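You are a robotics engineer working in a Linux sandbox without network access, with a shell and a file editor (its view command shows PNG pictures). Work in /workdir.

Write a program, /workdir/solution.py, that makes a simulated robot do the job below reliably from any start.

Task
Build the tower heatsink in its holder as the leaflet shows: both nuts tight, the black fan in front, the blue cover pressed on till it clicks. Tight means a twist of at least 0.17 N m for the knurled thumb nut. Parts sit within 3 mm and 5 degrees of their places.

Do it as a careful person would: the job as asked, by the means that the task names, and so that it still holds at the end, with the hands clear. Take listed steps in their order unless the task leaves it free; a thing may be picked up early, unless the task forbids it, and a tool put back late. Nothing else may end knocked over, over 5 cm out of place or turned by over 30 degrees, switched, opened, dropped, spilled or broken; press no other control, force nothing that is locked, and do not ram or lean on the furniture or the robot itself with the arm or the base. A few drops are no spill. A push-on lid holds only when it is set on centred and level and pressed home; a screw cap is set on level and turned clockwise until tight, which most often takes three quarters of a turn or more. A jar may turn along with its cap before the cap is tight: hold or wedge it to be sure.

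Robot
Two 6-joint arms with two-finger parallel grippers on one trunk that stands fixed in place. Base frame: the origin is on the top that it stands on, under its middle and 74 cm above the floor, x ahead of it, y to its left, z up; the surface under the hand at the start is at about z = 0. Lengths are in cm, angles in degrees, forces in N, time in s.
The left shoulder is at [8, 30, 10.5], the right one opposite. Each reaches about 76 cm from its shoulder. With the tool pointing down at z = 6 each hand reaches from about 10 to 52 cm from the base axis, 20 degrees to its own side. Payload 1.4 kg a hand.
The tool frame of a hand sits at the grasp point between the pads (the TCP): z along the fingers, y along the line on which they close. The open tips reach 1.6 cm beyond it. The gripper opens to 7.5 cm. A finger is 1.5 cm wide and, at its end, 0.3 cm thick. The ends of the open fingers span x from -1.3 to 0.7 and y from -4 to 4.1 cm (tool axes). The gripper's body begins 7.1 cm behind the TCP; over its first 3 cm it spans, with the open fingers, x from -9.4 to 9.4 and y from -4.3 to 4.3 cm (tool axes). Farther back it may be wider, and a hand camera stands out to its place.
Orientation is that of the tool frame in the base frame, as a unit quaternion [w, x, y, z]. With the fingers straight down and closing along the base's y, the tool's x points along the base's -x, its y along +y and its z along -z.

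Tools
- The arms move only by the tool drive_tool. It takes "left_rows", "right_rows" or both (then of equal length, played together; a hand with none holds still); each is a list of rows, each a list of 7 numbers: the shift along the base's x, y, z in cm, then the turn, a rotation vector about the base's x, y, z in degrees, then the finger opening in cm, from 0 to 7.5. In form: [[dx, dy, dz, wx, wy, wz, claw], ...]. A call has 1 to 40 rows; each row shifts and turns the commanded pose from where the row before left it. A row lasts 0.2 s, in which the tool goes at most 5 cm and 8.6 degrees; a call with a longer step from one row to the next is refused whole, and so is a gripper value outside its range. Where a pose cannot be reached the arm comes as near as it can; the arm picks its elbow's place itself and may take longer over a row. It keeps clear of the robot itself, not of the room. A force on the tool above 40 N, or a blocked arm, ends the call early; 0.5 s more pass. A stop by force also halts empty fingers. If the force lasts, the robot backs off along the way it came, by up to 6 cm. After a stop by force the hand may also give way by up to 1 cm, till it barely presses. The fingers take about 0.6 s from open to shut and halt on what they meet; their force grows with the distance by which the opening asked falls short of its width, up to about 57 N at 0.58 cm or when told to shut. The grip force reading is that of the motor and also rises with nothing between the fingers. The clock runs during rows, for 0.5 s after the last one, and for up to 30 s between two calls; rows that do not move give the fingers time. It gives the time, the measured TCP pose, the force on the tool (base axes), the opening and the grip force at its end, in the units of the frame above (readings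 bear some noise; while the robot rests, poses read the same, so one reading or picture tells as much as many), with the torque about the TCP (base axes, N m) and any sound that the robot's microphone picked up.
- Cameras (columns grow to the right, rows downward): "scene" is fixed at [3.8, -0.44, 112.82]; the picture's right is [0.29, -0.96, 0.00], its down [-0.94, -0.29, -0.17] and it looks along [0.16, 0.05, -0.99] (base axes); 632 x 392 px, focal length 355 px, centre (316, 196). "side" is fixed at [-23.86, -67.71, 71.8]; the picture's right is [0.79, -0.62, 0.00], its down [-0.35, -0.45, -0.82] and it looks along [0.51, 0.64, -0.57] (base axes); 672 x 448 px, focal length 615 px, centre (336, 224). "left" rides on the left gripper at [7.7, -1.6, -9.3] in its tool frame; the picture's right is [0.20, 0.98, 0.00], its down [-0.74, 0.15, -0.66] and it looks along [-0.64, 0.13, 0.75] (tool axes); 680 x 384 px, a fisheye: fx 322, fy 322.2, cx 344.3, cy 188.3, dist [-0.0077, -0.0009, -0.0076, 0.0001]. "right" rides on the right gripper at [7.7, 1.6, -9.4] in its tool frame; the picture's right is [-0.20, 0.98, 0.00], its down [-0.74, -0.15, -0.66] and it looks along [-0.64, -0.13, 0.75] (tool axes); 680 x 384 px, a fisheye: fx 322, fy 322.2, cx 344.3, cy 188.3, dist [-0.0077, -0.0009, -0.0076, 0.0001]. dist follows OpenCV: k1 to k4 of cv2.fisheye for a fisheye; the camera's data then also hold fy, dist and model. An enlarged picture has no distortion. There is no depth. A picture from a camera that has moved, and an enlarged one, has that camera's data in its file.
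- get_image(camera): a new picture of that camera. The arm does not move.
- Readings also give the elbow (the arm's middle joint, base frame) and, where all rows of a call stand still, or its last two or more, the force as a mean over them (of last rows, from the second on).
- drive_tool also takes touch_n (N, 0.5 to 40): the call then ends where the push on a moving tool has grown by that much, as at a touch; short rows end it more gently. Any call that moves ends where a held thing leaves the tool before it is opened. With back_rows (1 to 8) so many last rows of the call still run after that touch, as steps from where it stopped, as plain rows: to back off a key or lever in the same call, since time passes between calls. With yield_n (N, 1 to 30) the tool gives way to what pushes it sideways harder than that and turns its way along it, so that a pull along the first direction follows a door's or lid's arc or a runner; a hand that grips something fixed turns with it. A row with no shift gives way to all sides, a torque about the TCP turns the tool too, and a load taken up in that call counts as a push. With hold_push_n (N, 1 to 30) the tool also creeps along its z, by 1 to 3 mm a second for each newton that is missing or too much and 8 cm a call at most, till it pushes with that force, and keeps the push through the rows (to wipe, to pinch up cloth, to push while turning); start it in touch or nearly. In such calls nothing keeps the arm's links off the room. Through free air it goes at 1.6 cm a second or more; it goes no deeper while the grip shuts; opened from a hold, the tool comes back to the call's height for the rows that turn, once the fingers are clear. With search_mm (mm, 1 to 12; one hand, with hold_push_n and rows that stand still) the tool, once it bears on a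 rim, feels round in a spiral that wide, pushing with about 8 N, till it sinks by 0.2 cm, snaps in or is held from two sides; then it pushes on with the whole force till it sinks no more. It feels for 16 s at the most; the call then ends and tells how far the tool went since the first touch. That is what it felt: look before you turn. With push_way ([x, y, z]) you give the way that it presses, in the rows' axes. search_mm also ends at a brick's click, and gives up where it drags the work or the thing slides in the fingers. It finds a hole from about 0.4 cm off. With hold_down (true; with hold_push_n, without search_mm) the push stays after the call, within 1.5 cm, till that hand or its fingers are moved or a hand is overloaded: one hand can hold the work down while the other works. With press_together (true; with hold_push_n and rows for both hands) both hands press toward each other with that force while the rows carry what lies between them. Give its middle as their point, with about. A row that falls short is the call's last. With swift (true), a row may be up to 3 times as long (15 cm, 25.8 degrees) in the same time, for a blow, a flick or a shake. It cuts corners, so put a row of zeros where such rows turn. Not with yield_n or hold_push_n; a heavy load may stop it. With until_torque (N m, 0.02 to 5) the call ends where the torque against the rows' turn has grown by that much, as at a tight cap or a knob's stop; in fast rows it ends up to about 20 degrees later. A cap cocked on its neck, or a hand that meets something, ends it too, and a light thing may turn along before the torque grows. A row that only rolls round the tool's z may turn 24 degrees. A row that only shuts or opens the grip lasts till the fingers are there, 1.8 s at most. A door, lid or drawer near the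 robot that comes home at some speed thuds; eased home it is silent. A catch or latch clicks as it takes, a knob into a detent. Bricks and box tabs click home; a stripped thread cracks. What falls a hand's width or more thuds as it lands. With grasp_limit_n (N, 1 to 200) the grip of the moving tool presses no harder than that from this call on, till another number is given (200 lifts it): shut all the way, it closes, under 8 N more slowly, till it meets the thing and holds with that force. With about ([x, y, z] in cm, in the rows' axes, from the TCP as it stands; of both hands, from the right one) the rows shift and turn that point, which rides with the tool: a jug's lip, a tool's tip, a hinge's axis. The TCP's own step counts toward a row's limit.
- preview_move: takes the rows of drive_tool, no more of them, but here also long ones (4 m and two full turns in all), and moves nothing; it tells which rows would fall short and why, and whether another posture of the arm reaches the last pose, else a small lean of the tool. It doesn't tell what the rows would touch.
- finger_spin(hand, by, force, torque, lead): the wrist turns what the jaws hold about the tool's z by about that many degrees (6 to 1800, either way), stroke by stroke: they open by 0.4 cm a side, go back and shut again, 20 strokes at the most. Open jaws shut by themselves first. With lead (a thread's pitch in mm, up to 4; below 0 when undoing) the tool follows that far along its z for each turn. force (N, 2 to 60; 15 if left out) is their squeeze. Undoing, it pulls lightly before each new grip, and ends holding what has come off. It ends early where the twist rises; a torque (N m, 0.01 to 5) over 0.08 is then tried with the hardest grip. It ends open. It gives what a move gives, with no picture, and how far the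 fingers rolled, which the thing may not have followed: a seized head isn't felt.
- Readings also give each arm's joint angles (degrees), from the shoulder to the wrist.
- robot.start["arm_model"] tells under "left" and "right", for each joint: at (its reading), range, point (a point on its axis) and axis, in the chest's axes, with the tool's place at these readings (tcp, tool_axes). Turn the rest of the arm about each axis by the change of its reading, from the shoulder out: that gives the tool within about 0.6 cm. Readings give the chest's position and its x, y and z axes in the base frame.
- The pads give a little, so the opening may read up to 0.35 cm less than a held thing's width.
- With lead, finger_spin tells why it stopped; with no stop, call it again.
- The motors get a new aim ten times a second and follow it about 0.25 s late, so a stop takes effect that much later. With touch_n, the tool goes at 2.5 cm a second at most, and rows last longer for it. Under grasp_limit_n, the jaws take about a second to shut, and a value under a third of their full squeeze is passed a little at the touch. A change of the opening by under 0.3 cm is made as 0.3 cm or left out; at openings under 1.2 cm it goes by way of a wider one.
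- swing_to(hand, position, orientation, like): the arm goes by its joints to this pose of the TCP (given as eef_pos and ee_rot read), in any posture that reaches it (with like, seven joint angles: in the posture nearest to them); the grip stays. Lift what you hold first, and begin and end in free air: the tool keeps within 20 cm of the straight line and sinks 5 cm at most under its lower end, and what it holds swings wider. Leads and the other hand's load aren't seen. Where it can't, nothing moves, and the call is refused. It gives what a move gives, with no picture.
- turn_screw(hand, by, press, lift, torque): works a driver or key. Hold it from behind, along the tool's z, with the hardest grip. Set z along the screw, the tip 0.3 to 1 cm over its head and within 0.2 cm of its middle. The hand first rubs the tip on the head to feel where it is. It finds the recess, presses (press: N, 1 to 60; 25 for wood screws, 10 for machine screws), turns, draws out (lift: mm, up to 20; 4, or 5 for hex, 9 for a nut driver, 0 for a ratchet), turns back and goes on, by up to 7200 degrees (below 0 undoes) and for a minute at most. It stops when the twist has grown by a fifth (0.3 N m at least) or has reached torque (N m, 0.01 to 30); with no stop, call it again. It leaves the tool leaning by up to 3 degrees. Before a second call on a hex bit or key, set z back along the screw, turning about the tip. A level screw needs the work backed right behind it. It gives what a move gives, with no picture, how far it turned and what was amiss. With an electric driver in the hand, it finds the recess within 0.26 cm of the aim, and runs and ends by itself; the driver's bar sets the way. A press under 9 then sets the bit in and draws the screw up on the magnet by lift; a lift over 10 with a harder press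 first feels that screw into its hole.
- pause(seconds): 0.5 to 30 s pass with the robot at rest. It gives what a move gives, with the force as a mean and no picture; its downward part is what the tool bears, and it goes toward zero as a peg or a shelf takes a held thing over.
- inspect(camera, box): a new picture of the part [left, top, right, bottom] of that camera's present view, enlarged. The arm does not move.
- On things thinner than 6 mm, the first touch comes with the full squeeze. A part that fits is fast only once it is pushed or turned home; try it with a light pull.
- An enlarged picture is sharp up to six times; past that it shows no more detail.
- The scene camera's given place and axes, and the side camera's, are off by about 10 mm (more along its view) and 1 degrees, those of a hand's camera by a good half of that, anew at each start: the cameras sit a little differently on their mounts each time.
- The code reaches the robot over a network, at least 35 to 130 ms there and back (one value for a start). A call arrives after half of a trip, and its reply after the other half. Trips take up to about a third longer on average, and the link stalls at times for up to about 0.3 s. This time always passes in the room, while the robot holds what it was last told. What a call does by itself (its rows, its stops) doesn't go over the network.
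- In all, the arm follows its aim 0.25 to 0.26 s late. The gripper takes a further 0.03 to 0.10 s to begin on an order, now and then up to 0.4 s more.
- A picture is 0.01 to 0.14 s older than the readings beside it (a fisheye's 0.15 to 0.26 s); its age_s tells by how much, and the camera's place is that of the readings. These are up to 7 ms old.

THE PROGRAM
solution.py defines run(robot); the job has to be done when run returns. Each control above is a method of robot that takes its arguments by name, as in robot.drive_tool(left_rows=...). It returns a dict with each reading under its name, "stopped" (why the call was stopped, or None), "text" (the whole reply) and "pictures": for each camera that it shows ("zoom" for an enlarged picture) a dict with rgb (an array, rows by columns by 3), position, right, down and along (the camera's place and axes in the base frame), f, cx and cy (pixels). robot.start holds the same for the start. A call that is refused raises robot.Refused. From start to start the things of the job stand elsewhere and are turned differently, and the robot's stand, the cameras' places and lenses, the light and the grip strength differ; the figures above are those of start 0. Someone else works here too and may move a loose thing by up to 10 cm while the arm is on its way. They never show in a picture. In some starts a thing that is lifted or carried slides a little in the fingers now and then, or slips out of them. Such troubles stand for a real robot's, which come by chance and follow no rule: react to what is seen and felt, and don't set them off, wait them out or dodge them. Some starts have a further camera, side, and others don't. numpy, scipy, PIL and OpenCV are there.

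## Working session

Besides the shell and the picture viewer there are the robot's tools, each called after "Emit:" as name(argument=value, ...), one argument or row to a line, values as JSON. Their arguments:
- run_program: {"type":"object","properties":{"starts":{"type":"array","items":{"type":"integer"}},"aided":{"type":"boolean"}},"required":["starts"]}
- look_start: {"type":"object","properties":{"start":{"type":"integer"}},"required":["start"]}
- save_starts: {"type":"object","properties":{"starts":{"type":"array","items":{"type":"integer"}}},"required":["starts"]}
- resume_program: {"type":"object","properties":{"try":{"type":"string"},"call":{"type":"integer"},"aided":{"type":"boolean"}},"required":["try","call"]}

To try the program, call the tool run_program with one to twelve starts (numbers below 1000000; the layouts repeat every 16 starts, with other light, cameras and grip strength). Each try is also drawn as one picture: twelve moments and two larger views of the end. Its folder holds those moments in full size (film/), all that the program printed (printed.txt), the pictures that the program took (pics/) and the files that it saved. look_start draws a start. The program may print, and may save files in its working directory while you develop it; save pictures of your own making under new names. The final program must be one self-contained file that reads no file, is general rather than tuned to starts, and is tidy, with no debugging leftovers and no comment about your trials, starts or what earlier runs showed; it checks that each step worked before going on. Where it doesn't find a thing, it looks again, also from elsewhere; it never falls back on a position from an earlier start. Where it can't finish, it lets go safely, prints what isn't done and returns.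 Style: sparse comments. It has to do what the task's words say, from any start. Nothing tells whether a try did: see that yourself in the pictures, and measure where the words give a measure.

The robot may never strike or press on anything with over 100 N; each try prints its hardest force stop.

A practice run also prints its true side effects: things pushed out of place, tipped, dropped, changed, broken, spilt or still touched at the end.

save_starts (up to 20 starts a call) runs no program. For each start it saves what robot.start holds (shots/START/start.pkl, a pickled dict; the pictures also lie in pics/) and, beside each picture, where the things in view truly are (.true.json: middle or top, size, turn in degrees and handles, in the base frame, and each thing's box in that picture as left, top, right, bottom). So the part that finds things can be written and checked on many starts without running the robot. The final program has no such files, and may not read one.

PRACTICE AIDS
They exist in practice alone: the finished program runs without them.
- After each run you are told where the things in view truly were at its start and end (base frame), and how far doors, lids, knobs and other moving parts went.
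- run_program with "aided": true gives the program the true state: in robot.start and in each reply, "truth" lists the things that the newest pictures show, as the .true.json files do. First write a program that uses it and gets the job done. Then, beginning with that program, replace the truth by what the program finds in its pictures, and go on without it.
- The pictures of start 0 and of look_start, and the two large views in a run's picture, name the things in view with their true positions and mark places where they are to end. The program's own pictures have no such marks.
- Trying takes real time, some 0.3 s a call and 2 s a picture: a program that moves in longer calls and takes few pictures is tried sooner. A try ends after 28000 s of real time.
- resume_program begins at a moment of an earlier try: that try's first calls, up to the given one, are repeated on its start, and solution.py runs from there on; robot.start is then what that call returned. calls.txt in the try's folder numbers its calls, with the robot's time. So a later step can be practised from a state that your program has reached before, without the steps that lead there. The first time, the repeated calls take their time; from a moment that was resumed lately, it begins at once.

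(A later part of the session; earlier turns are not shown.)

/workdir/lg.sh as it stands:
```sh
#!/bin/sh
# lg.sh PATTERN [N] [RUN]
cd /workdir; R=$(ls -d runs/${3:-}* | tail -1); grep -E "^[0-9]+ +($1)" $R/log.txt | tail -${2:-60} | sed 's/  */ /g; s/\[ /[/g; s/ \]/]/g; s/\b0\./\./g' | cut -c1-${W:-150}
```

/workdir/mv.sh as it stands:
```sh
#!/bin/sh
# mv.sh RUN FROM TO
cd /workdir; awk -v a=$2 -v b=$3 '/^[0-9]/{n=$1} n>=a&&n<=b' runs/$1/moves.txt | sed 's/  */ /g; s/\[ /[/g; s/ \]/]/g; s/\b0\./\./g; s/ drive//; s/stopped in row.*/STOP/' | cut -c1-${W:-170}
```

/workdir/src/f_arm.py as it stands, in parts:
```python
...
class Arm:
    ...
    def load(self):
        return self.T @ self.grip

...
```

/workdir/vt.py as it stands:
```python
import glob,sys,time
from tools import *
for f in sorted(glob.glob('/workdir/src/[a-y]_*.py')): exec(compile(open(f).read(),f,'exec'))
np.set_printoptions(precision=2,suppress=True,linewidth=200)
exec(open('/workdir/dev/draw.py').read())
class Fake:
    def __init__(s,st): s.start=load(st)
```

```bash
cd /workdir; cat src/j_steps.py; cat dev/base.py; cat dev/t.py
```

```text
# ---------------------------------------------------------------- the steps of the leaflet

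BAR_Z, NUT_Z, THREAD_START, STUD_TOP, PIPE_TOP, LEAD = 2.2, 3.0, 3.45, PLATE + STUD_H, PLATE + 0.5 + PIPE_H, 0.08
PACKS_TOP, COVER_H, SNUG, TIGHT = COMB_TOP + 4 * PACK_H, 1.4, 0.14, 0.27
PIPE_PLACES = (PITCH, 0, -PITCH)
BUILDING = {
    "base": leaning((0, 0, 0.5), -90, (25, 20), 5.2, 5.9, 3.4 * Z),
    "pipe": leaning((0.6, 0, 5), 0, (45, 40, 50), 2 * (LEG_Y + PIPE_R), OPEN, -3 * X)
    + [Grasp((PIPE_R - 0.54 * np.cos(np.radians(pitch)), 0, 6), 0, pitch, 2 * (LEG_Y + PIPE_R), OPEN, -3 * X, 0.3)
       for pitch in (50, 55, 60)],
    "bar": leaning((3.9, 0, 0.2), 0, (0,), 2.8, 4.6, 2.6 * Z),
    "pack": leaning((0, -0.8, 0.9), 90, (25, 20, 30, 35), 5.2, 7, 2.2 * Z),
    "black fan": leaning((-0.6, 0.7, 6.5), 90, (45, 40, 50, 55), 2.51, 4.4, 3.5 * Z),
    "white fan": leaning((-0.6, -0.7, 6.5), -90, (50, 40, 45, 55), 2.51, 4.4, 3.5 * Z),
    "cover": leaning((0, 0.4, 0.35), 90, (30, 35, 25), 4.8, 6.6, 2.2 * Z),
}


class Job(Hands):
    def place(self, x, z, yaw=0.0):
        return self.holder.T @ flat(x, 0, z, yaw)

    def region(self, x, y, z):
        return carry(self.holder.T, lattice(x, y, z, 2))

    def over(self, name, x, z, yaw=0.0):
        """A place that is reckoned from where a built part was last seen."""
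        T = [b for b in self.built[1:] if b.name == name][-1].T
        return flat(*T[:2, 3], 0, yaw_of(T)) @ flat(x, 0, z, yaw)

    def on_pipes(self, z):
        """The middle of the pipes' tips, at a height."""
        tips = np.array([carry(b.T, (0, 0, PIPE_H)) - x * self.holder.T[:3, 0]
                         for b, x in zip([b for b in self.built[1:] if b.name == "pipe"], PIPE_PLACES)])
        return flat(*(tips.min(0) + tips.max(0))[:2] / 2, z, yaw_of(self.holder.T))

    def next_one(self, name):
        if not self.named(name):
            return self.find(name)
        if name == "pipe":
            return min(self.named(name), key=lambda b: b.T[0, 3])
        return min(self.named(name), key=lambda b: norm(b.T[:2, 3] - self.holder.T[:2, 3]))

    def make_room(self, arm, tools):
        """Moves fans away that stand where the hand has to work."""
        balls = arm.balls(arm.solve(tools)[0], 5.0)
        for fan in self.named("black fan") + self.named("white fan"):
            for _ in range(3):
                if fan.gaps(*balls).min() < 0.8:
                    self.relay(fan, self.right, BUILDING[fan.name], away=22)

    def install(self, name, arm, insert, seat, height, grasps=None):
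        """Fetches a part and has insert bring it down to its seat from that height, as often as it takes."""
        grasps, body, reason = grasps or BUILDING[name], self.next_one(name), "it doesn't sit in its place"
        rooms = [arm.solve([raised(seat, z) @ g.T for z in (0, height)])[1].min() for g in grasps]
        grasps = [g for g, room in zip(grasps, rooms) if room >= min(max(rooms), 7) or name == "nut"]
        for _ in range(8):
            try:
                for hand in self.arms:
                    if hand.held and (hand is not arm or hand.grasp not in grasps):
                        self.set_down(hand, *hand.held.home)
                if body in self.things:
                    if seat[2, 3] < COMB_TOP:
                        self.make_room(arm, [seat @ flat(0, 0, z, yaw) @ g.T for g in grasps for z in (0, height)
                                             for yaw in np.linspace(*g.span, 6)])
                    self.fetch(body, arm, grasps)
                    keep(self, 'held%d' % len(self.built))
                if arm.held:
                    insert(arm, seat)
                    self.let_go(arm)
                if self.confirm(arm, body, seat):
                    body.expect(seat, spread(PLAY[name]))
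                    self.built.append(body)
                    return
            except Trouble as trouble:
                note('TROUBLE', trouble)
                reason = trouble
                if isinstance(trouble, Dropped):
                    self.after_slip(seat)
        raise Lost(reason)

    def after_slip(self, seat):
        (arm,) = [a for a in self.arms if a.held]
        body = self.let_go(arm)
        note('slipped at', body.T[:3, 3])
        if not self.in_line(body.T, seat, 4):
            self.add(body.name, body)
            if body.name == "pipe" and self.in_line(body.T, body.home[1]):
                body.expect(body.home[1], SEEN_FROM_AFAR)
            else:
                self.find_again(body)

    def confirm(self, arm, body, seat):
        """Tells whether a part that was let go is in its seat; if not, it is taken or looked for again."""
        if "fan" in body.name and self.seated(arm.other, body, seat):
            return True
        for again in (False, True):
            if again:
                arm.go(self.back_off(arm, seat @ arm.grasp.before), 1)
            if self.seated(arm, body, seat):
                return True
        unseen = body.score < 0.35
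        if unseen:
            body.expect(seat)
        if body.name == "nut":
            body.expect(flat(*body.T[:3, 3], yaw_of(self.holder.T) + np.mean(arm.grasp.span)))
        arm.go(body.T @ arm.grasp.before)
        if not self.take(arm, body, arm.grasp):
            self.find_again(self.add(body.name, body))
        elif unseen and body.name != "nut":
            self.lower(arm, seat)
            self.let_go(arm)
            return True
        return False

    @staticmethod
    def in_line(A, B, within=2):
        return norm(A[:2, 3] - B[:2, 3]) < within

    def hover(self, arm, T):
        if self.in_line(arm.load, T) and arm.load[2, 3] < T[2, 3] + 1:
            arm.line(T @ inv(arm.grip), 0.4)
        else:
            arm.go(T @ inv(arm.grip), 0.3)

    def put(self, arm, goal, mouth, focus):
        self.hover(arm, raised(goal(), mouth + 1.1))
        self.feed(arm, goal, mouth, focus)

    def set_base(self, arm, T):
        focus = self.region((-6, 6), (-3, 3), (1, 4))
        self.hover(arm, raised(T, 5.2))
        self.align(arm, lambda: T, 5.2, focus, 0.2)
        self.feed(arm, lambda: T, 0.42, focus)
        self.lower(arm, T)

    def set_pipe(self, arm, T):
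        self.put(arm, lambda: T, COMB_TOP - PLATE - 0.8, self.region((-2, 2), (-4, 4), (2, 9)))
        self.lower(arm, T)

    def set_bar(self, arm, T):
        if not self.in_line(arm.load, T) or arm.load[2, 3] > PIPE_TOP:
            # The wrist can't hold the bar level above the pipes, so its front end leads.
            for lean in range(17, 30, 3):
                top = T @ pose((3.9, 0, 12.6 + 0.16 * lean), (0, -lean, 0)) @ pose((-3.9, 0, 0))
                if arm.solve(top @ inv(arm.grip))[1][0] > 6:
                    break
            self.hover(arm, top)
            self.align(arm, lambda: top, 0, self.region((-5.5, 5.5), (-3, 3), (12, 15)), 0.2)
        arm.line(raised(T, 4) @ inv(arm.grip), touch_n=12)
        self.feed(arm, lambda: self.over("base", 0, BAR_Z), STUD_TOP - BAR_Z, self.region((-5.5, 5.5), (-2, 2), (2, 5)))
        self.lower(arm, T)

    def stroke_span(self, arm, stud, grasp):
        """The longest span of yaws through which the hand can turn a nut on a stud."""
        yaws, free = np.arange(-60, 190, 2.0), True
        for z in (0, 1.8):
            q, room = arm.solve([stud @ flat(0, 0, z, yaw) @ grasp.T for yaw in yaws])
            spare = [b for b in self.built + self.things if b.name in ("base", "bar", "black fan", "white fan")]
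            free &= (room > 1.5) & (arm.clearance(q, 3.0, spare, other=False) > 0.25)
        runs = np.flatnonzero(np.diff(np.r_[0, free, 0])).reshape(-1, 2) - [0, 1]
        return max(yaws[runs], key=np.ptp, default=np.zeros(2))

    def install_nut(self, x, pitches):
        grasps, stud = leaning((0, 0, 0.38), 0, pitches, 2 * NUT_R, 3.4, 2.2 * Z), self.place(x, NUT_Z)
        for grasp in grasps:
            grasp.span = self.stroke_span(self.right, stud, grasp)
        note('spans', *[g.span for g in grasps])
        widest = max(np.ptp(g.span) for g in grasps)
        if widest < 16:
            raise Lost("the hand has no room to turn the nut")
        self.install("nut", self.right, self.set_nut, stud, 1.2, [g for g in grasps if np.ptp(g.span) > 0.8 * widest])

    def set_nut(self, arm, T):
        x, (low, high) = (inv(self.holder.T) @ T)[0, 3], arm.grasp.span
        turned, slides, rows, idle = 0, 0, int((high - low) / 7.5) + 1, [0.05]

        def start():
            return self.over("bar", x, THREAD_START, high - 4)

        def stroke(yaws):
            z = max(THREAD_START - LEAD * turned / 360, NUT_Z)
            return arm.solve([self.over("bar", x, z, yaw) @ inv(arm.grip) for yaw in yaws], arm.q)[0]

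        def yaw_now():
            return wrap(yaw_of(inv(self.holder.T) @ arm.load) - high) + high

        def new_grip():
            back = stroke(np.linspace(yaw_now(), high, rows + 1)[1:])
            arm.follow(np.vstack([arm.aim, back]), [3.0] * (rows + 1))
            arm.aim = arm.aim + 0.25 * (arm.q - arm.aim)
            return back[[-1, -1]], [3.0, 0.0]

        if not self.in_line(arm.load, T, 0.6) or arm.load[2, 3] > THREAD_START + 0.15:
            self.put(arm, start, STUD_TOP - THREAD_START, self.region((x - 1.5, x + 1.5), (-1.5, 1.5), (3, 5.5)))
            arm.line(raised(start(), -0.1) @ inv(arm.grip), 0.15)
        snug = arm.follow(stroke(np.linspace(yaw_now(), low, 2 * rows + 1)[1:]), until_torque=SNUG)
        arm.grip = arm.first_grip = inv(arm.grasp.T)
        while turned < 3600:
            q, claws = new_grip()
            if snug:
                arm.follow(q, claws)
                peak = 0
                for yaw in np.arange(high - 3, low - 1, -3):
                    arm.follow(stroke([yaw]))
                    peak = max(peak, arm.torque[2] - np.median(idle))
                    note('tighten', turned, yaw, yaw_now(), arm.torque, np.median(idle), arm.opening, truly(self, arm.held)[:40])
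                    if peak > TIGHT and turned > 1500:
                        return
                # At the limit of their grip the fingers slide round the nut.
                snug, slides = peak > SNUG, slides + 1 if peak > 0.7 * TIGHT else 0
                if slides >= 3:
                    return
            else:
                q = np.vstack([q, stroke(np.linspace(high, low, rows + 1)[1:])])
                snug = arm.follow(q, claws + [0.0] * rows, until_torque=SNUG) or arm.torque[2] > np.median(idle) + SNUG
                idle += [] if snug else [arm.torque[2]]
                note('stroke', turned, yaw_now(), arm.torque, arm.force, arm.opening, truly(self, arm.held)[:40])
            turned += high - low
        self.let_go(arm)
        raise Lost("the nut doesn't get tight")

    def set_pack(self, arm, T):
        focus = self.region((-3, 3), (-4.2, 4.2), (11, 16.5))
        self.put(arm, lambda: self.on_pipes(T[2, 3]), PIPE_TOP - T[2, 3], focus)
        self.lower(arm, T)

    def set_fan(self, arm, T):
        side = np.sign((inv(self.holder.T) @ T)[0, 3])
        focus = self.region((side, side * 5.2), (-4.5, 4.5), (11, 21))

        def at(out, y, z, tilt=0.0):
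            T = self.over("pack", 0, PACKS_TOP) @ pose((side * (FAN_X + out), y, z), (-tilt, 0, 0))
            return T @ flat(0, 0, 0, 90 + 90 * side)

        def move(*where, pace=0.15):
            arm.line(at(*where) @ inv(arm.grip), pace)
            note('hook', gap(arm.load, at(0, 0, 0)), arm.force, arm.torque)
            return gap(arm.load, at(0, 0, 0))

        def hook():
            """One rail dips beside the packs and slides along them into its groove; then the other one follows."""
            move(0.25, 0.25, 1.1, 4, pace=0.4)
            self.watch(arm, focus)
            arm.alight(at(0.25, 0.25, 0.6, 4))
            move(0.25, 0.25, -0.08, 4)
            for out in np.arange(0.1, -0.55, -0.1):
                if move(out, -0.48, -0.15, 4)[1] < -0.24:
                    break
            return move(0.7 * out, -0.42, -0.7, 3)[2] < -0.48

        aside = np.zeros(3)
        if not (self.in_line(arm.load, T, 0.7) and arm.load[2, 3] < PACKS_TOP - 1):
            self.hover(arm, at(0, 0, 1.8))
            self.check_grip(arm, arm.look())
            self.bring_watcher(arm, self.place(side * 2, 15)[:3, 3])
            if not any(hook() for _ in range(4)):
                raise Trouble(f"the {arm.held.name} doesn't go into its grooves")
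            aside = 0.6 * gap(arm.load, at(0, 0, 0))[:3] * [1, 1, 0]
            arm.line(pose(aside) @ at(0, 0, -1.5) @ inv(arm.grip), 0.2)
        self.lower(arm, pose(aside) @ at(0, 0, -6.35), beyond=0, within=0.17)
        note('fan in', self.watch(arm, self.region((side, side * 5.2), (-4.5, 4.5), (7, 16))), gap(arm.load, T), truly(self, arm.held))

    def set_cover(self, arm, T):
        focus, arm.snapped = self.region((-3, 3), (-4.2, 4.2), (11, 16)), False
        self.put(arm, lambda: self.on_pipes(PACKS_TOP), PIPE_TOP - PACKS_TOP, focus)
        arm.line(self.on_pipes(T[2, 3]) @ inv(arm.grip), 0.15)

    def press_cover(self):
        arm = self.right
        T = self.on_pipes(PACKS_TOP) @ Grasp((0, 0, COVER_H), 45, 18, 0, 0, Z).T
        arm.go(raised(T, 3), 0.5)
        arm.jaws(0)
        for _ in range(3):
            arm.settle(raised(T, 0.7))
            for depth in np.arange(-0.3, 4, 0.3):
                if arm.line(raised(T, -depth), 0.15) or arm.snapped:
                    break
                note('press', depth, gap(arm.T, T), arm.force)
            arm.line(raised(T, 3), 0.5)
            if arm.snapped:
                return
        raise Lost("the cover doesn't click")

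    def prepare(self):
        self.survey()
        note([(b.name, b.T[:2, 3], round(yaw_of(b.T))) for b in self.things + self.built])
        for arm in self.arms:
            self.park(arm.other)
            self.calibrate(arm)
        for name in CARRYING:
            while len(self.named(name)) < KINDS[name].count:
                self.find(name)

    def steps(self):
        left, right, place = self.left, self.right, self.place
        yield "finding the parts", self.prepare
        yield "the base", lambda: self.install("base", left, self.set_base, place(0, PLATE), 5.2)
        for x in PIPE_PLACES:
            yield "the pipes", lambda x=x: self.install("pipe", left, self.set_pipe, place(x, PLATE + 0.5), 4.3)
        yield "the clamp bar", lambda: self.install("bar", right, self.set_bar, place(0, BAR_Z), 4)
        yield "the front nut", lambda: self.install_nut(-STUD_X, (-30, -25, -20))
        yield "the back nut", lambda: self.install_nut(STUD_X, (0, -3, -6, 3, 6))
        for z in np.arange(COMB_TOP, PACKS_TOP - 1, PACK_H):
            yield "the fin packs", lambda z=z: self.install("pack", right, self.set_pack, place(0, z), PIPE_TOP + 1.1 - z)
        yield "the white fan", lambda: self.install("white fan", right, self.set_fan, place(FAN_X, COMB_TOP, 180), 9.8)
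        yield "the black fan", lambda: self.install("black fan", right, self.set_fan, place(-FAN_X, COMB_TOP), 9.8)
        yield "the cover", lambda: self.install("cover", right, self.set_cover, place(0, PACKS_TOP + 0.15), 2)
        yield "pressing the cover on", self.press_cover

    def clear_away(self, arm):
        """Frees a hand and takes it away from the work."""
        if arm.held and not self.in_line(arm.load, self.holder.T, 6):
            self.set_down(arm, *arm.held.home)
        elif arm.held:
            arm.line(raised(arm.T, -arm.load[2, 3]), 0.3, touch_n=6)
            self.let_go(arm)
        self.park(arm)

    def build(self):
        steps = list(self.steps())
        for k, (_, step) in enumerate(steps):
            if k < getattr(self, 'first', 0): continue  # dev
            try:
                step()
            except (Lost, Trouble, self.robot.Refused) as reason:
                print(f"Stopped: {reason}. Not done:", ", ".join(dict.fromkeys(name for name, _ in steps[k:])))
                note('GAVE UP', reason)
                break
            self.first = k + 1  # dev
            keep(self, 'step%02d' % k)
        else:
            print("The heatsink is built.")
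        for arm in self.arms[::-1]:
            try:
                self.clear_away(arm)
            except (Trouble, self.robot.Refused) as reason:
                print(f"The {arm.side} hand isn't clear: {reason}")


def run(robot):
    SPY[0] = robot = Spy(robot)  # dev
    Job(robot).build()

import pickle, os, time
np.set_printoptions(precision=2,suppress=True,linewidth=200)
class Spy:
    def __init__(s,r,n=0): s.r=r; s.n=n; s.start=r.start; s.Refused=r.Refused; s.truth={}; s.t=0
    def __getattr__(s,k):
        f=getattr(s.r,k)
        def g(**kw):
            s.n+=1; out=f(**kw); s.t=out.get('t',s.t)
            if out.get('truth'): s.truth=out['truth']
            if k not in('get_image','inspect'):
                h='left' if 'left_rows' in kw or kw.get('hand')=='left' else 'right'; rows=np.array(kw.get(h+'_rows',[[0]*7]))
                extra=[l for l in out['text'].split('\n') if any(w in l.lower() for w in('short','search','slid'))]
                if out.get('heard'): LOG.write('%d HEARD %s\n'%(s.n,out['heard'])); extra.append(out['heard'])
                if out.get('stopped') and not kw.get('touch_n') and not kw.get('until_torque'): LOG.write('%d STOP %s\n'%(s.n,out['stopped'][:150]))
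                CALLS.write('%d %s t%.0f %s n%d d%s c%.2f %s -> p%s F%s M%s o%.2f g%.0f %s %s\n'%(s.n,k[:5],s.t,h[0],len(rows),rows[:,:6].sum(0),rows[-1,6],{a:b for a,b in kw.items() if 'rows' not in a} or '',np.array(out[h+'_eef_pos']),np.array(out.get(h+'_mean force',out[h+'_wrist_force'])),np.array(out[h+'_ft_torque']),out[h+'_opening'],out[h+'_finger_force'],out['stopped'] or '',extra or '')); CALLS.flush()
            return out
        return g
CALLS=open('moves.txt','w'); LOG=open('log.txt','w'); SPY=[None]; T0=time.time()
def note(*a):
    line=' '.join('%.2f'%x if isinstance(x,(float,np.floating)) else str(x) for x in a)
    LOG.write('%d %s\n'%(SPY[0].n,line)); LOG.flush(); CALLS.write('# '+line+'\n')
def snap(label,views,bodies,others=()):
    os.makedirs('dbg',exist_ok=True)
    if DUMP: pickle.dump(dict(views=[(dict(v.picture,rgb=cv2.imencode('.jpg',v.rgb,[1,96,cv2.IMWRITE_JPEG_SAMPLING_FACTOR,cv2.IMWRITE_JPEG_SAMPLING_FACTOR_444])[1]),[(nm(s),T) for s,T in v.screens]) for v in views],cam=views[0].camera.T,prior=views[0].camera.prior,doubt=views[0].camera.doubt,bodies=[(nm(b.shape),b.T) for b in bodies],others=[(nm(b.shape),b.T) for b in others],truth=SPY[0].truth),open('dbg/%04d_%s.pkl'%(SPY[0].n,label),'wb'))
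    ims=[overlay(v,bodies,1,others) for v in views]; h=max(i.shape[0] for i in ims)
    cv2.imwrite('dbg/%04d_%s.jpg'%(SPY[0].n,label),np.hstack([np.pad(i,((0,h-i.shape[0]),(0,0),(0,0))) for i in ims])[...,::-1])
class P(pickle.Pickler):
    def persistent_id(s,o):
        if isinstance(o,Spy): return 'robot'
        for k,v in SHAPES.items():
            if o is v: return k
    def reducer_override(s,o):
        if isinstance(o,type) and o.__name__ in globals() and globals()[o.__name__] is o and o.__module__==P.__module__: return (eval,('__import__("builtins").G["%s"]'%o.__name__,))
        return NotImplemented
class U(pickle.Unpickler):
    def persistent_load(s,k): return SPY[0] if k=='robot' else SHAPES[k]
import builtins; builtins.G=globals()
def keep(job,label):
    P(open('ck_%s.pkl'%label,'wb')).dump((SPY[0].n,job.robot.start,job)); note('CHECKPOINT',label,'t=%.0f real=%.0f cpu=%.0f rss=%d'%(SPY[0].t,time.time()-T0,time.process_time(),__import__('resource').getrusage(0).ru_maxrss/1e3))
def restore(robot,path):
    SPY[0]=Spy(robot); n,start,job=U(open(path,'rb')).load(); SPY[0].n=n; SPY[0].start=start; return job
TRUE={'base':'copper base','pipe':'heat pipe','bar':'clamp bar','nut':'thumb nut','pack':'fin pack','cover':'top cover','black fan':'fan','white fan':'fan'}
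def truly(job,body):
    """true centre/yaw/tilt of the nearest such thing, and my estimate, both from the holder"""
    tr=SPY[0].truth
    if not tr or body is None: return ''
    if isinstance(tr,dict): tr=tr.get('things',tr)
    h=job.holder.T; H=np.array([32,-5.5,0] if h[0,3]<34.7 else [37,-10.5,0])
    T=next((a.T@a.grip for a in job.arms if a.held is body),body.T); T=inv(h)@T
    c=carry(T,(body.shape.low+body.shape.high)/2)
    ts=[t for t in tr if TRUE[body.name] in t['name']]
    if not ts: return 'unseen'
    t=min(ts,key=lambda t:norm(t['centre']-H-c))
    return 'TRUE %s yaw %s tilt %s | mine %s %.1f %.1f'%(t['centre']-H,t['yaw'],t['tilt'],c,wrap(yaw_of(T)-90,180),tilt_of(T))
DUMP=True
def nm(s): return next((k for k,v in SHAPES.items() if v is s),None) or round(2*(s.lines[:,1].max()-FINGER[-1,4]),1)
```

```bash
cd /workdir; cat vw.py; cat off.py; ls runs/042_start0 | head -40; ls runs/042_start0/dbg | tail -30; W=170 ./lg.sh "TROUBLE|STOP|HEARD|find|examine|GAVE|CHECKPOINT|survey|slipped|relay" 90 042_start0
```

```text
import sys,glob,cv2,numpy as np
R=sorted(glob.glob('/workdir/runs/*'))[-1]
args=sys.argv[1:]
if args[0].startswith("r="): R=sorted(glob.glob("/workdir/runs/%s*"%args.pop(0)[2:]))[0]
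W=1300
if args[0].startswith('w='): W=int(args.pop(0)[2:])
ims=[cv2.imread(sorted(glob.glob(R+'/dbg/*'+a+'*jpg') or glob.glob(R+'/pics/*'+a+'*png') or glob.glob(R+'/'+a))[0]) for a in args]
rows=[];row=[]
for i in ims:
    if row and sum(k.shape[1] for k in row)+i.shape[1]>1400: rows.append(row); row=[]
    row.append(i)
rows.append(row)
rows=[np.hstack([np.pad(i,((0,max(k.shape[0] for k in r)-i.shape[0]),(0,0),(0,0))) for i in r]) for r in rows]
w=max(r.shape[1] for r in rows); o=np.vstack([np.pad(r,((0,0),(0,w-r.shape[1]),(0,0))) for r in rows])
k=min(1,W/w); cv2.imwrite('/workdir/v/a.png',cv2.resize(o,None,fx=k,fy=k,interpolation=cv2.INTER_AREA))
exec(open("/workdir/vt.py").read())
import os
os.makedirs('/tmp/off',exist_ok=True); _d=os.getcwd(); os.chdir('/tmp/off'); exec(open('/workdir/dev/base.py').read()); os.chdir(_d)
class FR:
    start=None; Refused=Exception
def note(*a): print(*['%.2f'%x if isinstance(x,(float,np.floating)) else x for x in a])
G=builtins.G; G['note']=note
def ck(run,label):
    import glob
    return restore(FR(),glob.glob('/workdir/runs/%s/ck_%s.pkl'%('%03d_*'%run if isinstance(run,int) else run,label))[0])
def why(a,q,opening=None):
    P,r=a.balls(np.atleast_2d(q),opening); out=[]
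    for b in a.obstacles():
        d=b.shape.distance(carry(inv(b.T),P[0]),r+3)-r
        if d.min()<3: out.append((getattr(b,'name','wall'),round(d.min(),2),int(d.argmin())-len(r),P[0][d.argmin()],r[d.argmin()]))
    return out
def shp(n): return SHAPES[n] if isinstance(n,str) else make_fingers(n)
def dump(path):
    d=pickle.load(open(path,'rb')); cam=Body(None,d['cam'],spread((.5,.5,.5,2,2,2))); vs=[]
    for p,sc in d['views']:
        v=View(dict(p,rgb=cv2.imdecode(p['rgb'],1)),cam); v.screens=[(shp(n),T) for n,T in sc]; vs.append(v)
    def B(n,T): b=Body(shp(n),T); b.name=n; return b
    d['views']=vs; d['bodies']=[B(*x) for x in d['bodies']]; d['others']=[B(*x) for x in d['others']]; return d
def pfit(make,p,free,cases,reach=(6,4,3,2.5,2.5),sig=.3):
    """cases: (views, body, others, mover); make(p)->Shape"""
    p=dict(p); p0=dict(p)
    for r in reach:
        S=make(p); D={k:make({**p,k:p[k]+.004}) for k in free}
        H=np.eye(len(free))/sig**2; g=np.array([(p0[k]-p[k])/sig**2 for k in free]); sc=[]
        for views,body,others,mover in cases:
            body.shape=S; fit(views,[body],r*.02,others); sc.append(agreement(views,body,others))
            Js=[];ws=[];ms=[]
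            for v in views:
                t=Trace(v,body,others)
                if len(t.P)<8: continue
                t.search(r); m,w=t.match(r*.5); sl=t.slopes(); eye=carry(inv(body.T),v.camera.T[:3,3]); cols=[]
                for k in free:
                    P=D[k].edges(eye)[0]
                    if len(P)!=len(S.edges(eye)[0]): print('count',k); cols.append(0*m); continue
                    d=(P[t.index]-t.P)/.004; d[norm(d)>5]=0; cols.append((sl*(d@body.T[:3,:3].T)).sum(1))
                Js.append(np.c_[np.array(cols).T,sl,np.radians(np.cross(t.world-body.T[:3,3],sl))]); ws.append(w*t.weight/r**2); ms.append(m)
            if not Js: continue
            J,w,m=np.vstack(Js),np.concatenate(ws),np.concatenate(ms); A=(J.T*w)@J; b=J.T@(w*m); n=len(free)
            K=A[:n,n:]@np.linalg.inv(A[n:,n:]+np.linalg.inv(spread((.5,.5,.5,2,2,2)))); H+=A[:n,:n]-K@A[n:,:n]; g+=b[:n]-K@b[n:]
        for k,s in zip(free,np.linalg.solve(H,g)): p[k]+=float(s)
    print('agree',np.round(sc,2)); print({k:'%.3f+-%.3f'%(p[k],s) for k,s in zip(free,np.sqrt(np.diag(np.linalg.inv(H))))}); return p
def replay_overview(j,run,n):
    import json
    from PIL import Image
    def pic(n):
        f=glob.glob('/workdir/runs/%s/pics/%03d_*.png'%(run,n))[0]; d=json.load(open(f[:-3]+'json')); d['rgb']=np.array(Image.open(f).convert('RGB')); return d
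    it=iter(range(n,n+9))
    class Rb:
        def get_image(s,**k): return dict(pictures=dict(scene=pic(next(it))))
        def inspect(s,**k): return dict(pictures=dict(zoom=pic(next(it))))
    j.robot=Rb(); return j.overview()
calls.txt
ck_held1.pkl
ck_held10.pkl
ck_held11.pkl
ck_held12.pkl
ck_held13.pkl
ck_held2.pkl
ck_held3.pkl
ck_held4.pkl
ck_held5.pkl
ck_held6.pkl
ck_held7.pkl
ck_held8.pkl
ck_held9.pkl
ck_step00.pkl
ck_step01.pkl
ck_step02.pkl
ck_step03.pkl
ck_step04.pkl
ck_step05.pkl
ck_step06.pkl
ck_step07.pkl
ck_step08.pkl
ck_step09.pkl
ck_step10.pkl
ck_step11.pkl
ck_step12.pkl
ck_step13.pkl
dbg
film
film.png
log.txt
moves.txt
pics
printed.txt
solution.py
1356_study.jpg
1356_study.pkl
1361_grip.jpg
1361_grip.pkl
1366_study.jpg
1366_study.pkl
1369_study.jpg
1369_study.pkl
1371_study.jpg
1371_study.pkl
1377_grip.jpg
1377_grip.pkl
1380_grip.jpg
1380_grip.pkl
1385_fix.jpg
1385_fix.pkl
1385_watch.jpg
1385_watch.pkl
1401_grip.jpg
1401_grip.pkl
1407_grip.jpg
1407_grip.pkl
1413_fix.jpg
1413_fix.pkl
1413_watch.jpg
1413_watch.pkl
1417_seated.jpg
1417_seated.pkl
1421_lost.jpg
1421_lost.pkl
11 survey nut .78
11 survey pack .85
11 survey pack .83
11 survey pack .82
11 survey pack .82
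11 survey bar .76
11 survey black fan .59
11 survey white fan .74
42 CHECKPOINT step00 t=82 real=83 cpu=18 rss=307
54 CHECKPOINT held1 t=108 real=99 cpu=21 rss=307
205 CHECKPOINT step01 t=310 real=269 cpu=44 rss=307
216 CHECKPOINT held2 t=328 real=281 cpu=46 rss=307
234 CHECKPOINT step02 t=354 real=304 cpu=48 rss=307
245 CHECKPOINT held3 t=372 real=316 cpu=50 rss=307
260 CHECKPOINT step03 t=395 real=339 cpu=53 rss=307
271 CHECKPOINT held4 t=412 real=351 cpu=54 rss=307
293 CHECKPOINT step04 t=446 real=390 cpu=57 rss=307
293 relay bar left .73 0 [14. 10.36 .] [. . 150.] True 90 20
294 STOP stopped in row 29 (left hand): the force on the tool passed its limit at 40 N (the readings are from after the stop); the commanded pose is now the me
294 TROUBLE the left arm met something on its way
294 relay bar left .73 0 [14. 10.36 .] [. . 150.] True 90 20
344 relay bar left .73 0 [16.73 13.64 .] [. . .] True 0 20
373 CHECKPOINT held5 t=607 real=542 cpu=71 rss=360
397 STOP stopped in row 5 (right hand): the force on the tool passed its limit at 41 N (the readings are from after the stop); the commanded pose is now the me
420 STOP stopped in row 4 (right hand): the force on the tool passed its limit at 42 N (the readings are from after the stop); the commanded pose is now the me
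443 STOP stopped in row 4 (right hand): the force on the tool passed its limit at 42 N (the readings are from after the stop); the commanded pose is now the me
469 STOP stopped in row 4 (right hand): the force on the tool passed its limit at 42 N (the readings are from after the stop); the commanded pose is now the me
481 TROUBLE the bar doesn't go in
494 STOP stopped in row 5 (right hand): the force on the tool passed its limit at 42 N (the readings are from after the stop); the commanded pose is now the me
524 STOP stopped in row 5 (right hand): the force on the tool passed its limit at 42 N (the readings are from after the stop); the commanded pose is now the me
529 STOP stopped in row 5 (right hand): the force on the tool passed its limit at 42 N (the readings are from after the stop); the commanded pose is now the me
551 STOP stopped in row 5 (right hand): the force on the tool passed its limit at 40 N (the readings are from after the stop); the commanded pose is now the me
556 STOP stopped in row 5 (right hand): the force on the tool passed its limit at 42 N (the readings are from after the stop); the commanded pose is now the me
582 STOP stopped in row 5 (right hand): the force on the tool passed its limit at 41 N (the readings are from after the stop); the commanded pose is now the me
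587 STOP stopped in row 6 (right hand): the force on the tool passed its limit at 41 N (the readings are from after the stop); the commanded pose is now the me
596 TROUBLE the bar doesn't go in
607 STOP stopped in row 5 (right hand): the force on the tool passed its limit at 40 N (the readings are from after the stop); the commanded pose is now the me
695 TROUBLE the bar doesn't go in
793 CHECKPOINT step05 t=1172 real=1262 cpu=112 rss=363
806 CHECKPOINT held6 t=1197 real=1281 cpu=116 rss=363
949 CHECKPOINT step06 t=1535 real=1683 cpu=120 rss=363
959 CHECKPOINT held7 t=1553 real=1696 cpu=123 rss=363
1025 TROUBLE the nut doesn't go in
1126 CHECKPOINT step07 t=1924 real=2262 cpu=132 rss=363
1136 CHECKPOINT held8 t=1942 real=2277 cpu=135 rss=363
1155 CHECKPOINT step08 t=1972 real=2326 cpu=140 rss=363
1165 CHECKPOINT held9 t=1990 real=2339 cpu=141 rss=363
1180 CHECKPOINT step09 t=2017 real=2368 cpu=145 rss=363
1190 CHECKPOINT held10 t=2036 real=2381 cpu=147 rss=363
1205 CHECKPOINT step10 t=2064 real=2418 cpu=150 rss=363
1205 relay pack right .43 0 [14. -2.73 .] [-. -. -120.] True 90 -15
1208 relay pack right .58 0 [14. -2.73 .] [. . .] False 90 35
1234 CHECKPOINT held11 t=2126 real=2475 cpu=159 rss=363
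1248 CHECKPOINT step11 t=2147 real=2504 cpu=163 rss=363
1258 find white fan (np.float64(.5111434834348048), array([4.01, 20.72]))
1262 examine white fan 1:.22 2:.20 1:.20 0:.19 1:.19 0:.18 1:.18 1:.18
1262 find white fan
1270 find white fan (np.float64(.7667558057377457), array([36.83, -42.13]))
1274 examine white fan 1:.69 1:.69 1:.68 1:.68 1:.65 1:.65 1:.64 1:.55
1274 relay white fan right 1.05 1 [10.43 -.66 1.81] [110.4 -29.58 110.4] True 180 0
1293 examine white fan 1:.69 1:.69 1:.68 1:.68 1:.64 1:.64 1:.62 1:.50
1293 relay white fan left 1.04 0 [16.73 7.09 .] [. . 150.] True 0 25
1316 examine white fan 0:.71 3:.69 0:.67 3:.65 3:.40 3:.40 3:.38 0:.38
1328 CHECKPOINT held12 t=2418 real=2859 cpu=365 rss=377
1350 CHECKPOINT step12 t=2463 real=2979 cpu=374 rss=377
1350 relay black fan right .55 0 [29. -22.36 .] [-. -. -150.] True -90 20
1377 CHECKPOINT held13 t=2523 real=3034 cpu=386 rss=377
1417 CHECKPOINT step13 t=2592 real=3225 cpu=397 rss=377
1417 relay cover left 1.05 0 [15.36 -2.73 .] [. . 120.] True 90 20
1428 find cover (np.float64(.5037957727531415), array([64.19, -70.79]))
1428 find cover
1436 find cover
1438 find cover
1440 find cover
1442 find cover
1444 find cover
1447 find cover
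1449 find cover
1451 find cover
1453 find cover
1455 find cover
1455 TROUBLE no hand can take the cover
1455 TROUBLE no hand can take the cover
1455 TROUBLE no hand can take the cover
1455 TROUBLE no hand can take the cover
1455 TROUBLE no hand can take the cover
1455 TROUBLE no hand can take the cover
1455 TROUBLE no hand can take the cover
1455 TROUBLE no hand can take the cover
1455 GAVE UP no hand can take the cover
```

```bash
cd /workdir; python3 vw.py r=042_start0 1421_lost; cp v/a.png v/b.png; tail -25 runs/042_start0/printed.txt | cut -c1-200; python3 vw.py r=042_start0 film.png
```

```text
Stopped: no hand can take the cover. Not done: the cover, pressing the cover on
```

View /workdir/v/b.png

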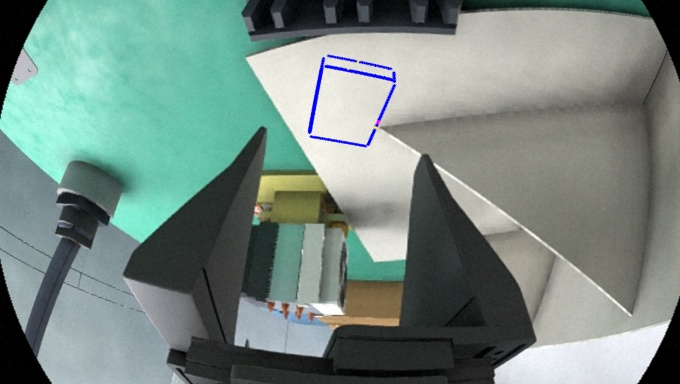

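View /workdir/v/a.png

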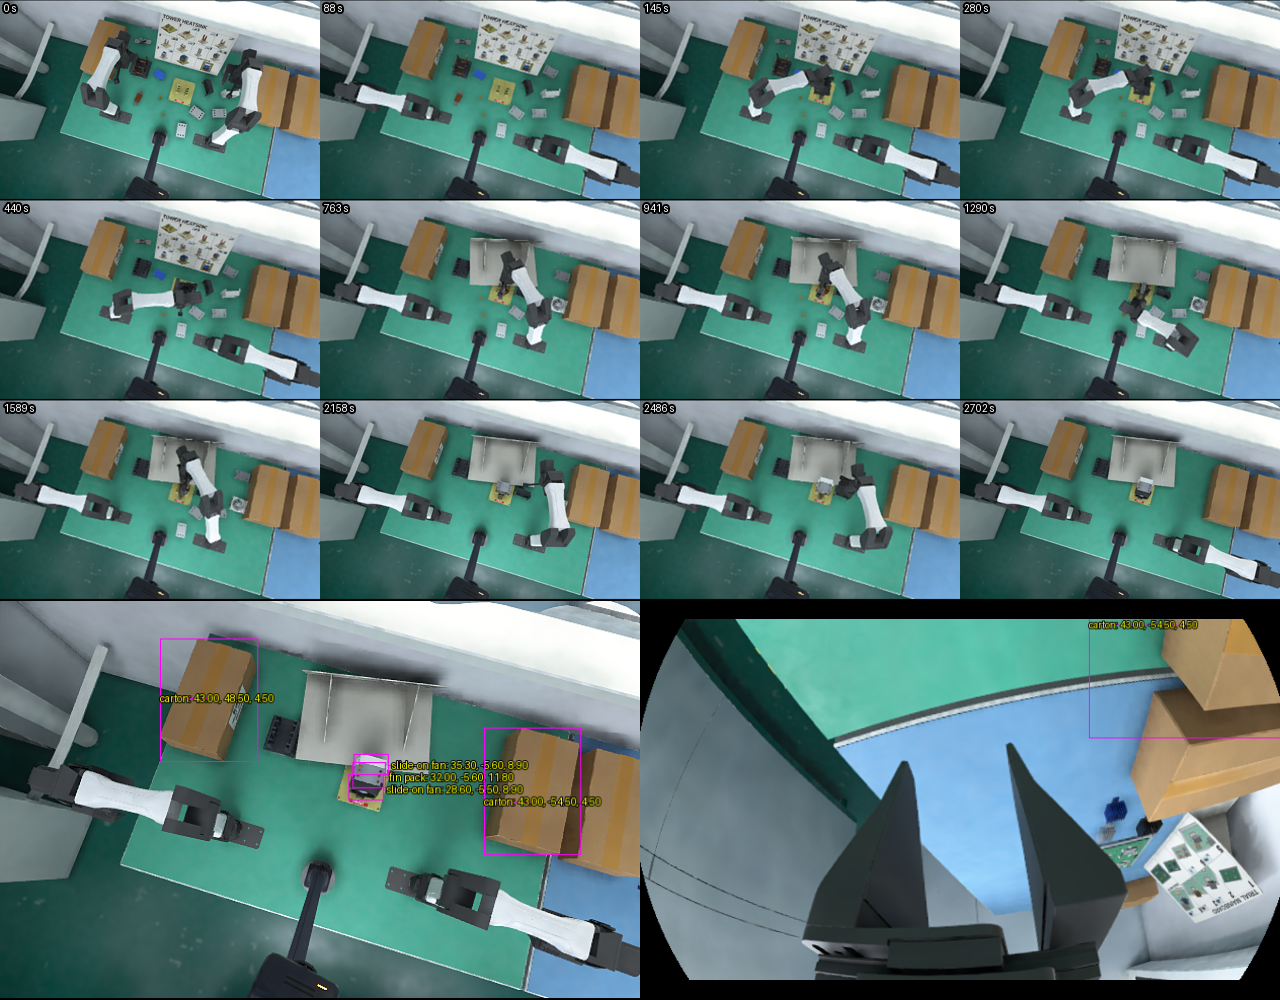

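```bash
cd /workdir; W=250 ./lg.sh "survey|\[" 20 042_start0 | head -20; W=250 ./mv.sh 042_start0 291 300; grep -n -A3 "^294" runs/042_start0/calls.txt | cut -c1-300 | head; ls shots; python3 - <<'E'
import json,glob
for f in sorted(glob.glob('/workdir/shots/0/pics/*scene*.true.json')+glob.glob('/workdir/start0/pics/*scene*true*')):
    d=json.load(open(f)); d=d.get('things',d) if isinstance(d,dict) else d
    print(f)
    for t in d: print({k:v for k,v in t.items() if k!='box'})
E
```

```text
11 survey holder .76
11 survey leaflet .53
11 survey carton .76
11 survey carton .68
11 survey rack .58
11 survey cover .83
11 survey base .69
11 survey nut .81
11 survey nut .78
11 survey pack .85
11 survey pack .83
11 survey pack .82
11 survey pack .82
11 survey bar .76
11 survey black fan .59
11 survey white fan .74
11 [('leaflet', array([67.27, -50.66]), 0), ('carton', array([42.05, 47.59]), 0), ('carton', array([42.44, -55.56]), 0), ('rack', array([38.74, 22.48]), 0), ('cover', array([37.61, 10.26]), 163), ('base', array([19.27, 18.71]), 173), ('nut', array([1
291 t446 l n6 d[-2.96 .03 .02 .11 -.11 -.01] c7.50 -> p[28.05 -5.09 7.85] F[.9 -1.64 .07] M[.02 .02 -.01] o7.50 g0 
# seated pipe .60 .60 [-.15 -.04 -.1 -.02 -.54 -.8] TRUE [-1.6 . 7.6] yaw -90.0 tilt 1 | mine [-1.71 -.04 7.46] 89.2 .5
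# CHECKPOINT step04 t=446 real=390 cpu=57 rss=307
# relay bar left .73 0 [14. 10.36 .] [. . 150.] True 90 20
# rrt 14 2.20
294 t456 l n32 d[29.3 33.26 -.55 8.31 21.65 12.76] c7.50 -> p[51.14 23.29 7.01] F[-2.8 3. 5.4] M[-.51 -.83 .02] o7.46 g0 STOP
# TROUBLE the left arm met something on its way
# relay bar left .73 0 [14. 10.36 .] [. . 150.] True 90 20
295 t458 l n5 d[6.17 5.03 .48 1.61 -6.17 7.06] c7.50 -> p[57.31 28.12 7.15] F[-3.32 .59 -.75] M[-.02 .02 -.03] o7.50 g0 
296 t460 l n2 d[. . . . . .] c6.00 -> p[57.45 28.19 7.23] F[-1.89 .08 -.2] M[-.04 .02 .04] o6.00 g0 
# study bar .57 .57 [-.36 -. -. -. -. .08]
298 t462 l n4 d[-.35 -.01 -3.05 -.02 .02 .01] c6.00 -> p[57.11 28.16 3.91] F[3.2 .06 .2] M[.02 . .] o6.00 g0 
299 t463 l n3 d[-.14 .14 .48 -.34 .13 .23] c6.00 -> p[57.11 28.27 4.38] F[.35 -.03 -.16] M[.01 -.02 -.01] o6.00 g0 
# study bar .52 .52 [.1 .01 . . -. .1]
294:294 455.9 s drive_tool
295-295 458.3 s drive_tool
296-296 459.5 s drive_tool
297-297 459.6 s get_image
0
1
10
11
12
13
14
15
2
3
4
5
6
7
8
9
/workdir/shots/0/pics/000_scene.true.json
{'name': 'copper base block', 'centre': [20.2, 19.7, 1.6], 'size': [3.6, 10.4, 3.1], 'yaw': 83.0, 'tilt': 0, 'foot_top_z': [0.0, 3.1]}
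{'name': 'looped heat pipe', 'centre': [35.6, 23.5, 7.0], 'size': [6.8, 0.8, 12.5], 'yaw': -90.0, 'tilt': 1, 'foot_top_z': [0.7, 13.2]}
{'name': 'looped heat pipe', 'centre': [39.4, 23.5, 7.0], 'size': [6.8, 0.8, 12.5], 'yaw': -90.0, 'tilt': 1, 'foot_top_z': [0.7, 13.2]}
{'name': 'looped heat pipe', 'centre': [43.4, 23.5, 7.0], 'size': [6.8, 0.8, 12.5], 'yaw': -90.0, 'tilt': 1, 'foot_top_z': [0.7, 13.2]}
{'name': 'clamp bar', 'centre': [57.2, 28.4, 0.9], 'size': [2.8, 10.6, 1.8], 'yaw': -167.0, 'tilt': 0, 'foot_top_z': [0.0, 1.8]}
{'name': 'fin pack', 'centre': [25.2, -30.9, 1.0], 'size': [8.4, 5.2, 2.0], 'yaw': 106.0, 'tilt': 0, 'foot_top_z': [0.0, 2.0]}
{'name': 'fin pack', 'centre': [8.5, -11.4, 1.0], 'size': [8.4, 5.2, 2.0], 'yaw': 6.0, 'tilt': 0, 'foot_top_z': [0.0, 2.0]}
{'name': 'fin pack', 'centre': [53.1, -31.6, 1.0], 'size': [8.4, 5.2, 2.0], 'yaw': -105.0, 'tilt': 0, 'foot_top_z': [0.0, 2.0]}
{'name': 'fin pack', 'centre': [21.5, -17.6, 1.0], 'size': [8.4, 5.2, 2.0], 'yaw': -111.0, 'tilt': 0, 'foot_top_z': [0.0, 2.0]}
{'name': 'slide-on fan', 'centre': [37.9, -19.7, 4.2], 'size': [9.0, 3.7, 8.3], 'yaw': 29.0, 'tilt': 0, 'foot_top_z': [0.0, 8.3]}
{'name': 'slide-on fan', 'centre': [38.3, -33.8, 4.2], 'size': [9.0, 3.7, 8.3], 'yaw': -71.0, 'tilt': 0, 'foot_top_z': [0.0, 8.3]}
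{'name': 'knurled thumb nut', 'centre': [14.6, 1.5, 0.7], 'size': [2.2, 2.2, 1.3], 'yaw': 15.0, 'tilt': 0, 'foot_top_z': [0.0, 1.3]}
{'name': 'knurled thumb nut', 'centre': [24.0, 6.4, 0.7], 'size': [2.2, 2.2, 1.3], 'yaw': -154.0, 'tilt': 0, 'foot_top_z': [0.0, 1.3]}
{'name': 'top cover', 'centre': [38.4, 11.3, 0.7], 'size': [7.2, 4.8, 1.4], 'yaw': -107.0, 'tilt': 0, 'foot_top_z': [0.0, 1.4]}
{'name': 'carton', 'centre': [43.0, 48.5, 4.5], 'size': [34.0, 18.0, 9.0], 'yaw': 0.0, 'tilt': 0, 'foot_top_z': [0.0, 9.0]}
{'name': 'carton', 'centre': [43.0, -54.5, 4.5], 'size': [34.0, 18.0, 9.0], 'yaw': 0.0, 'tilt': 0, 'foot_top_z': [0.0, 9.0]}
```

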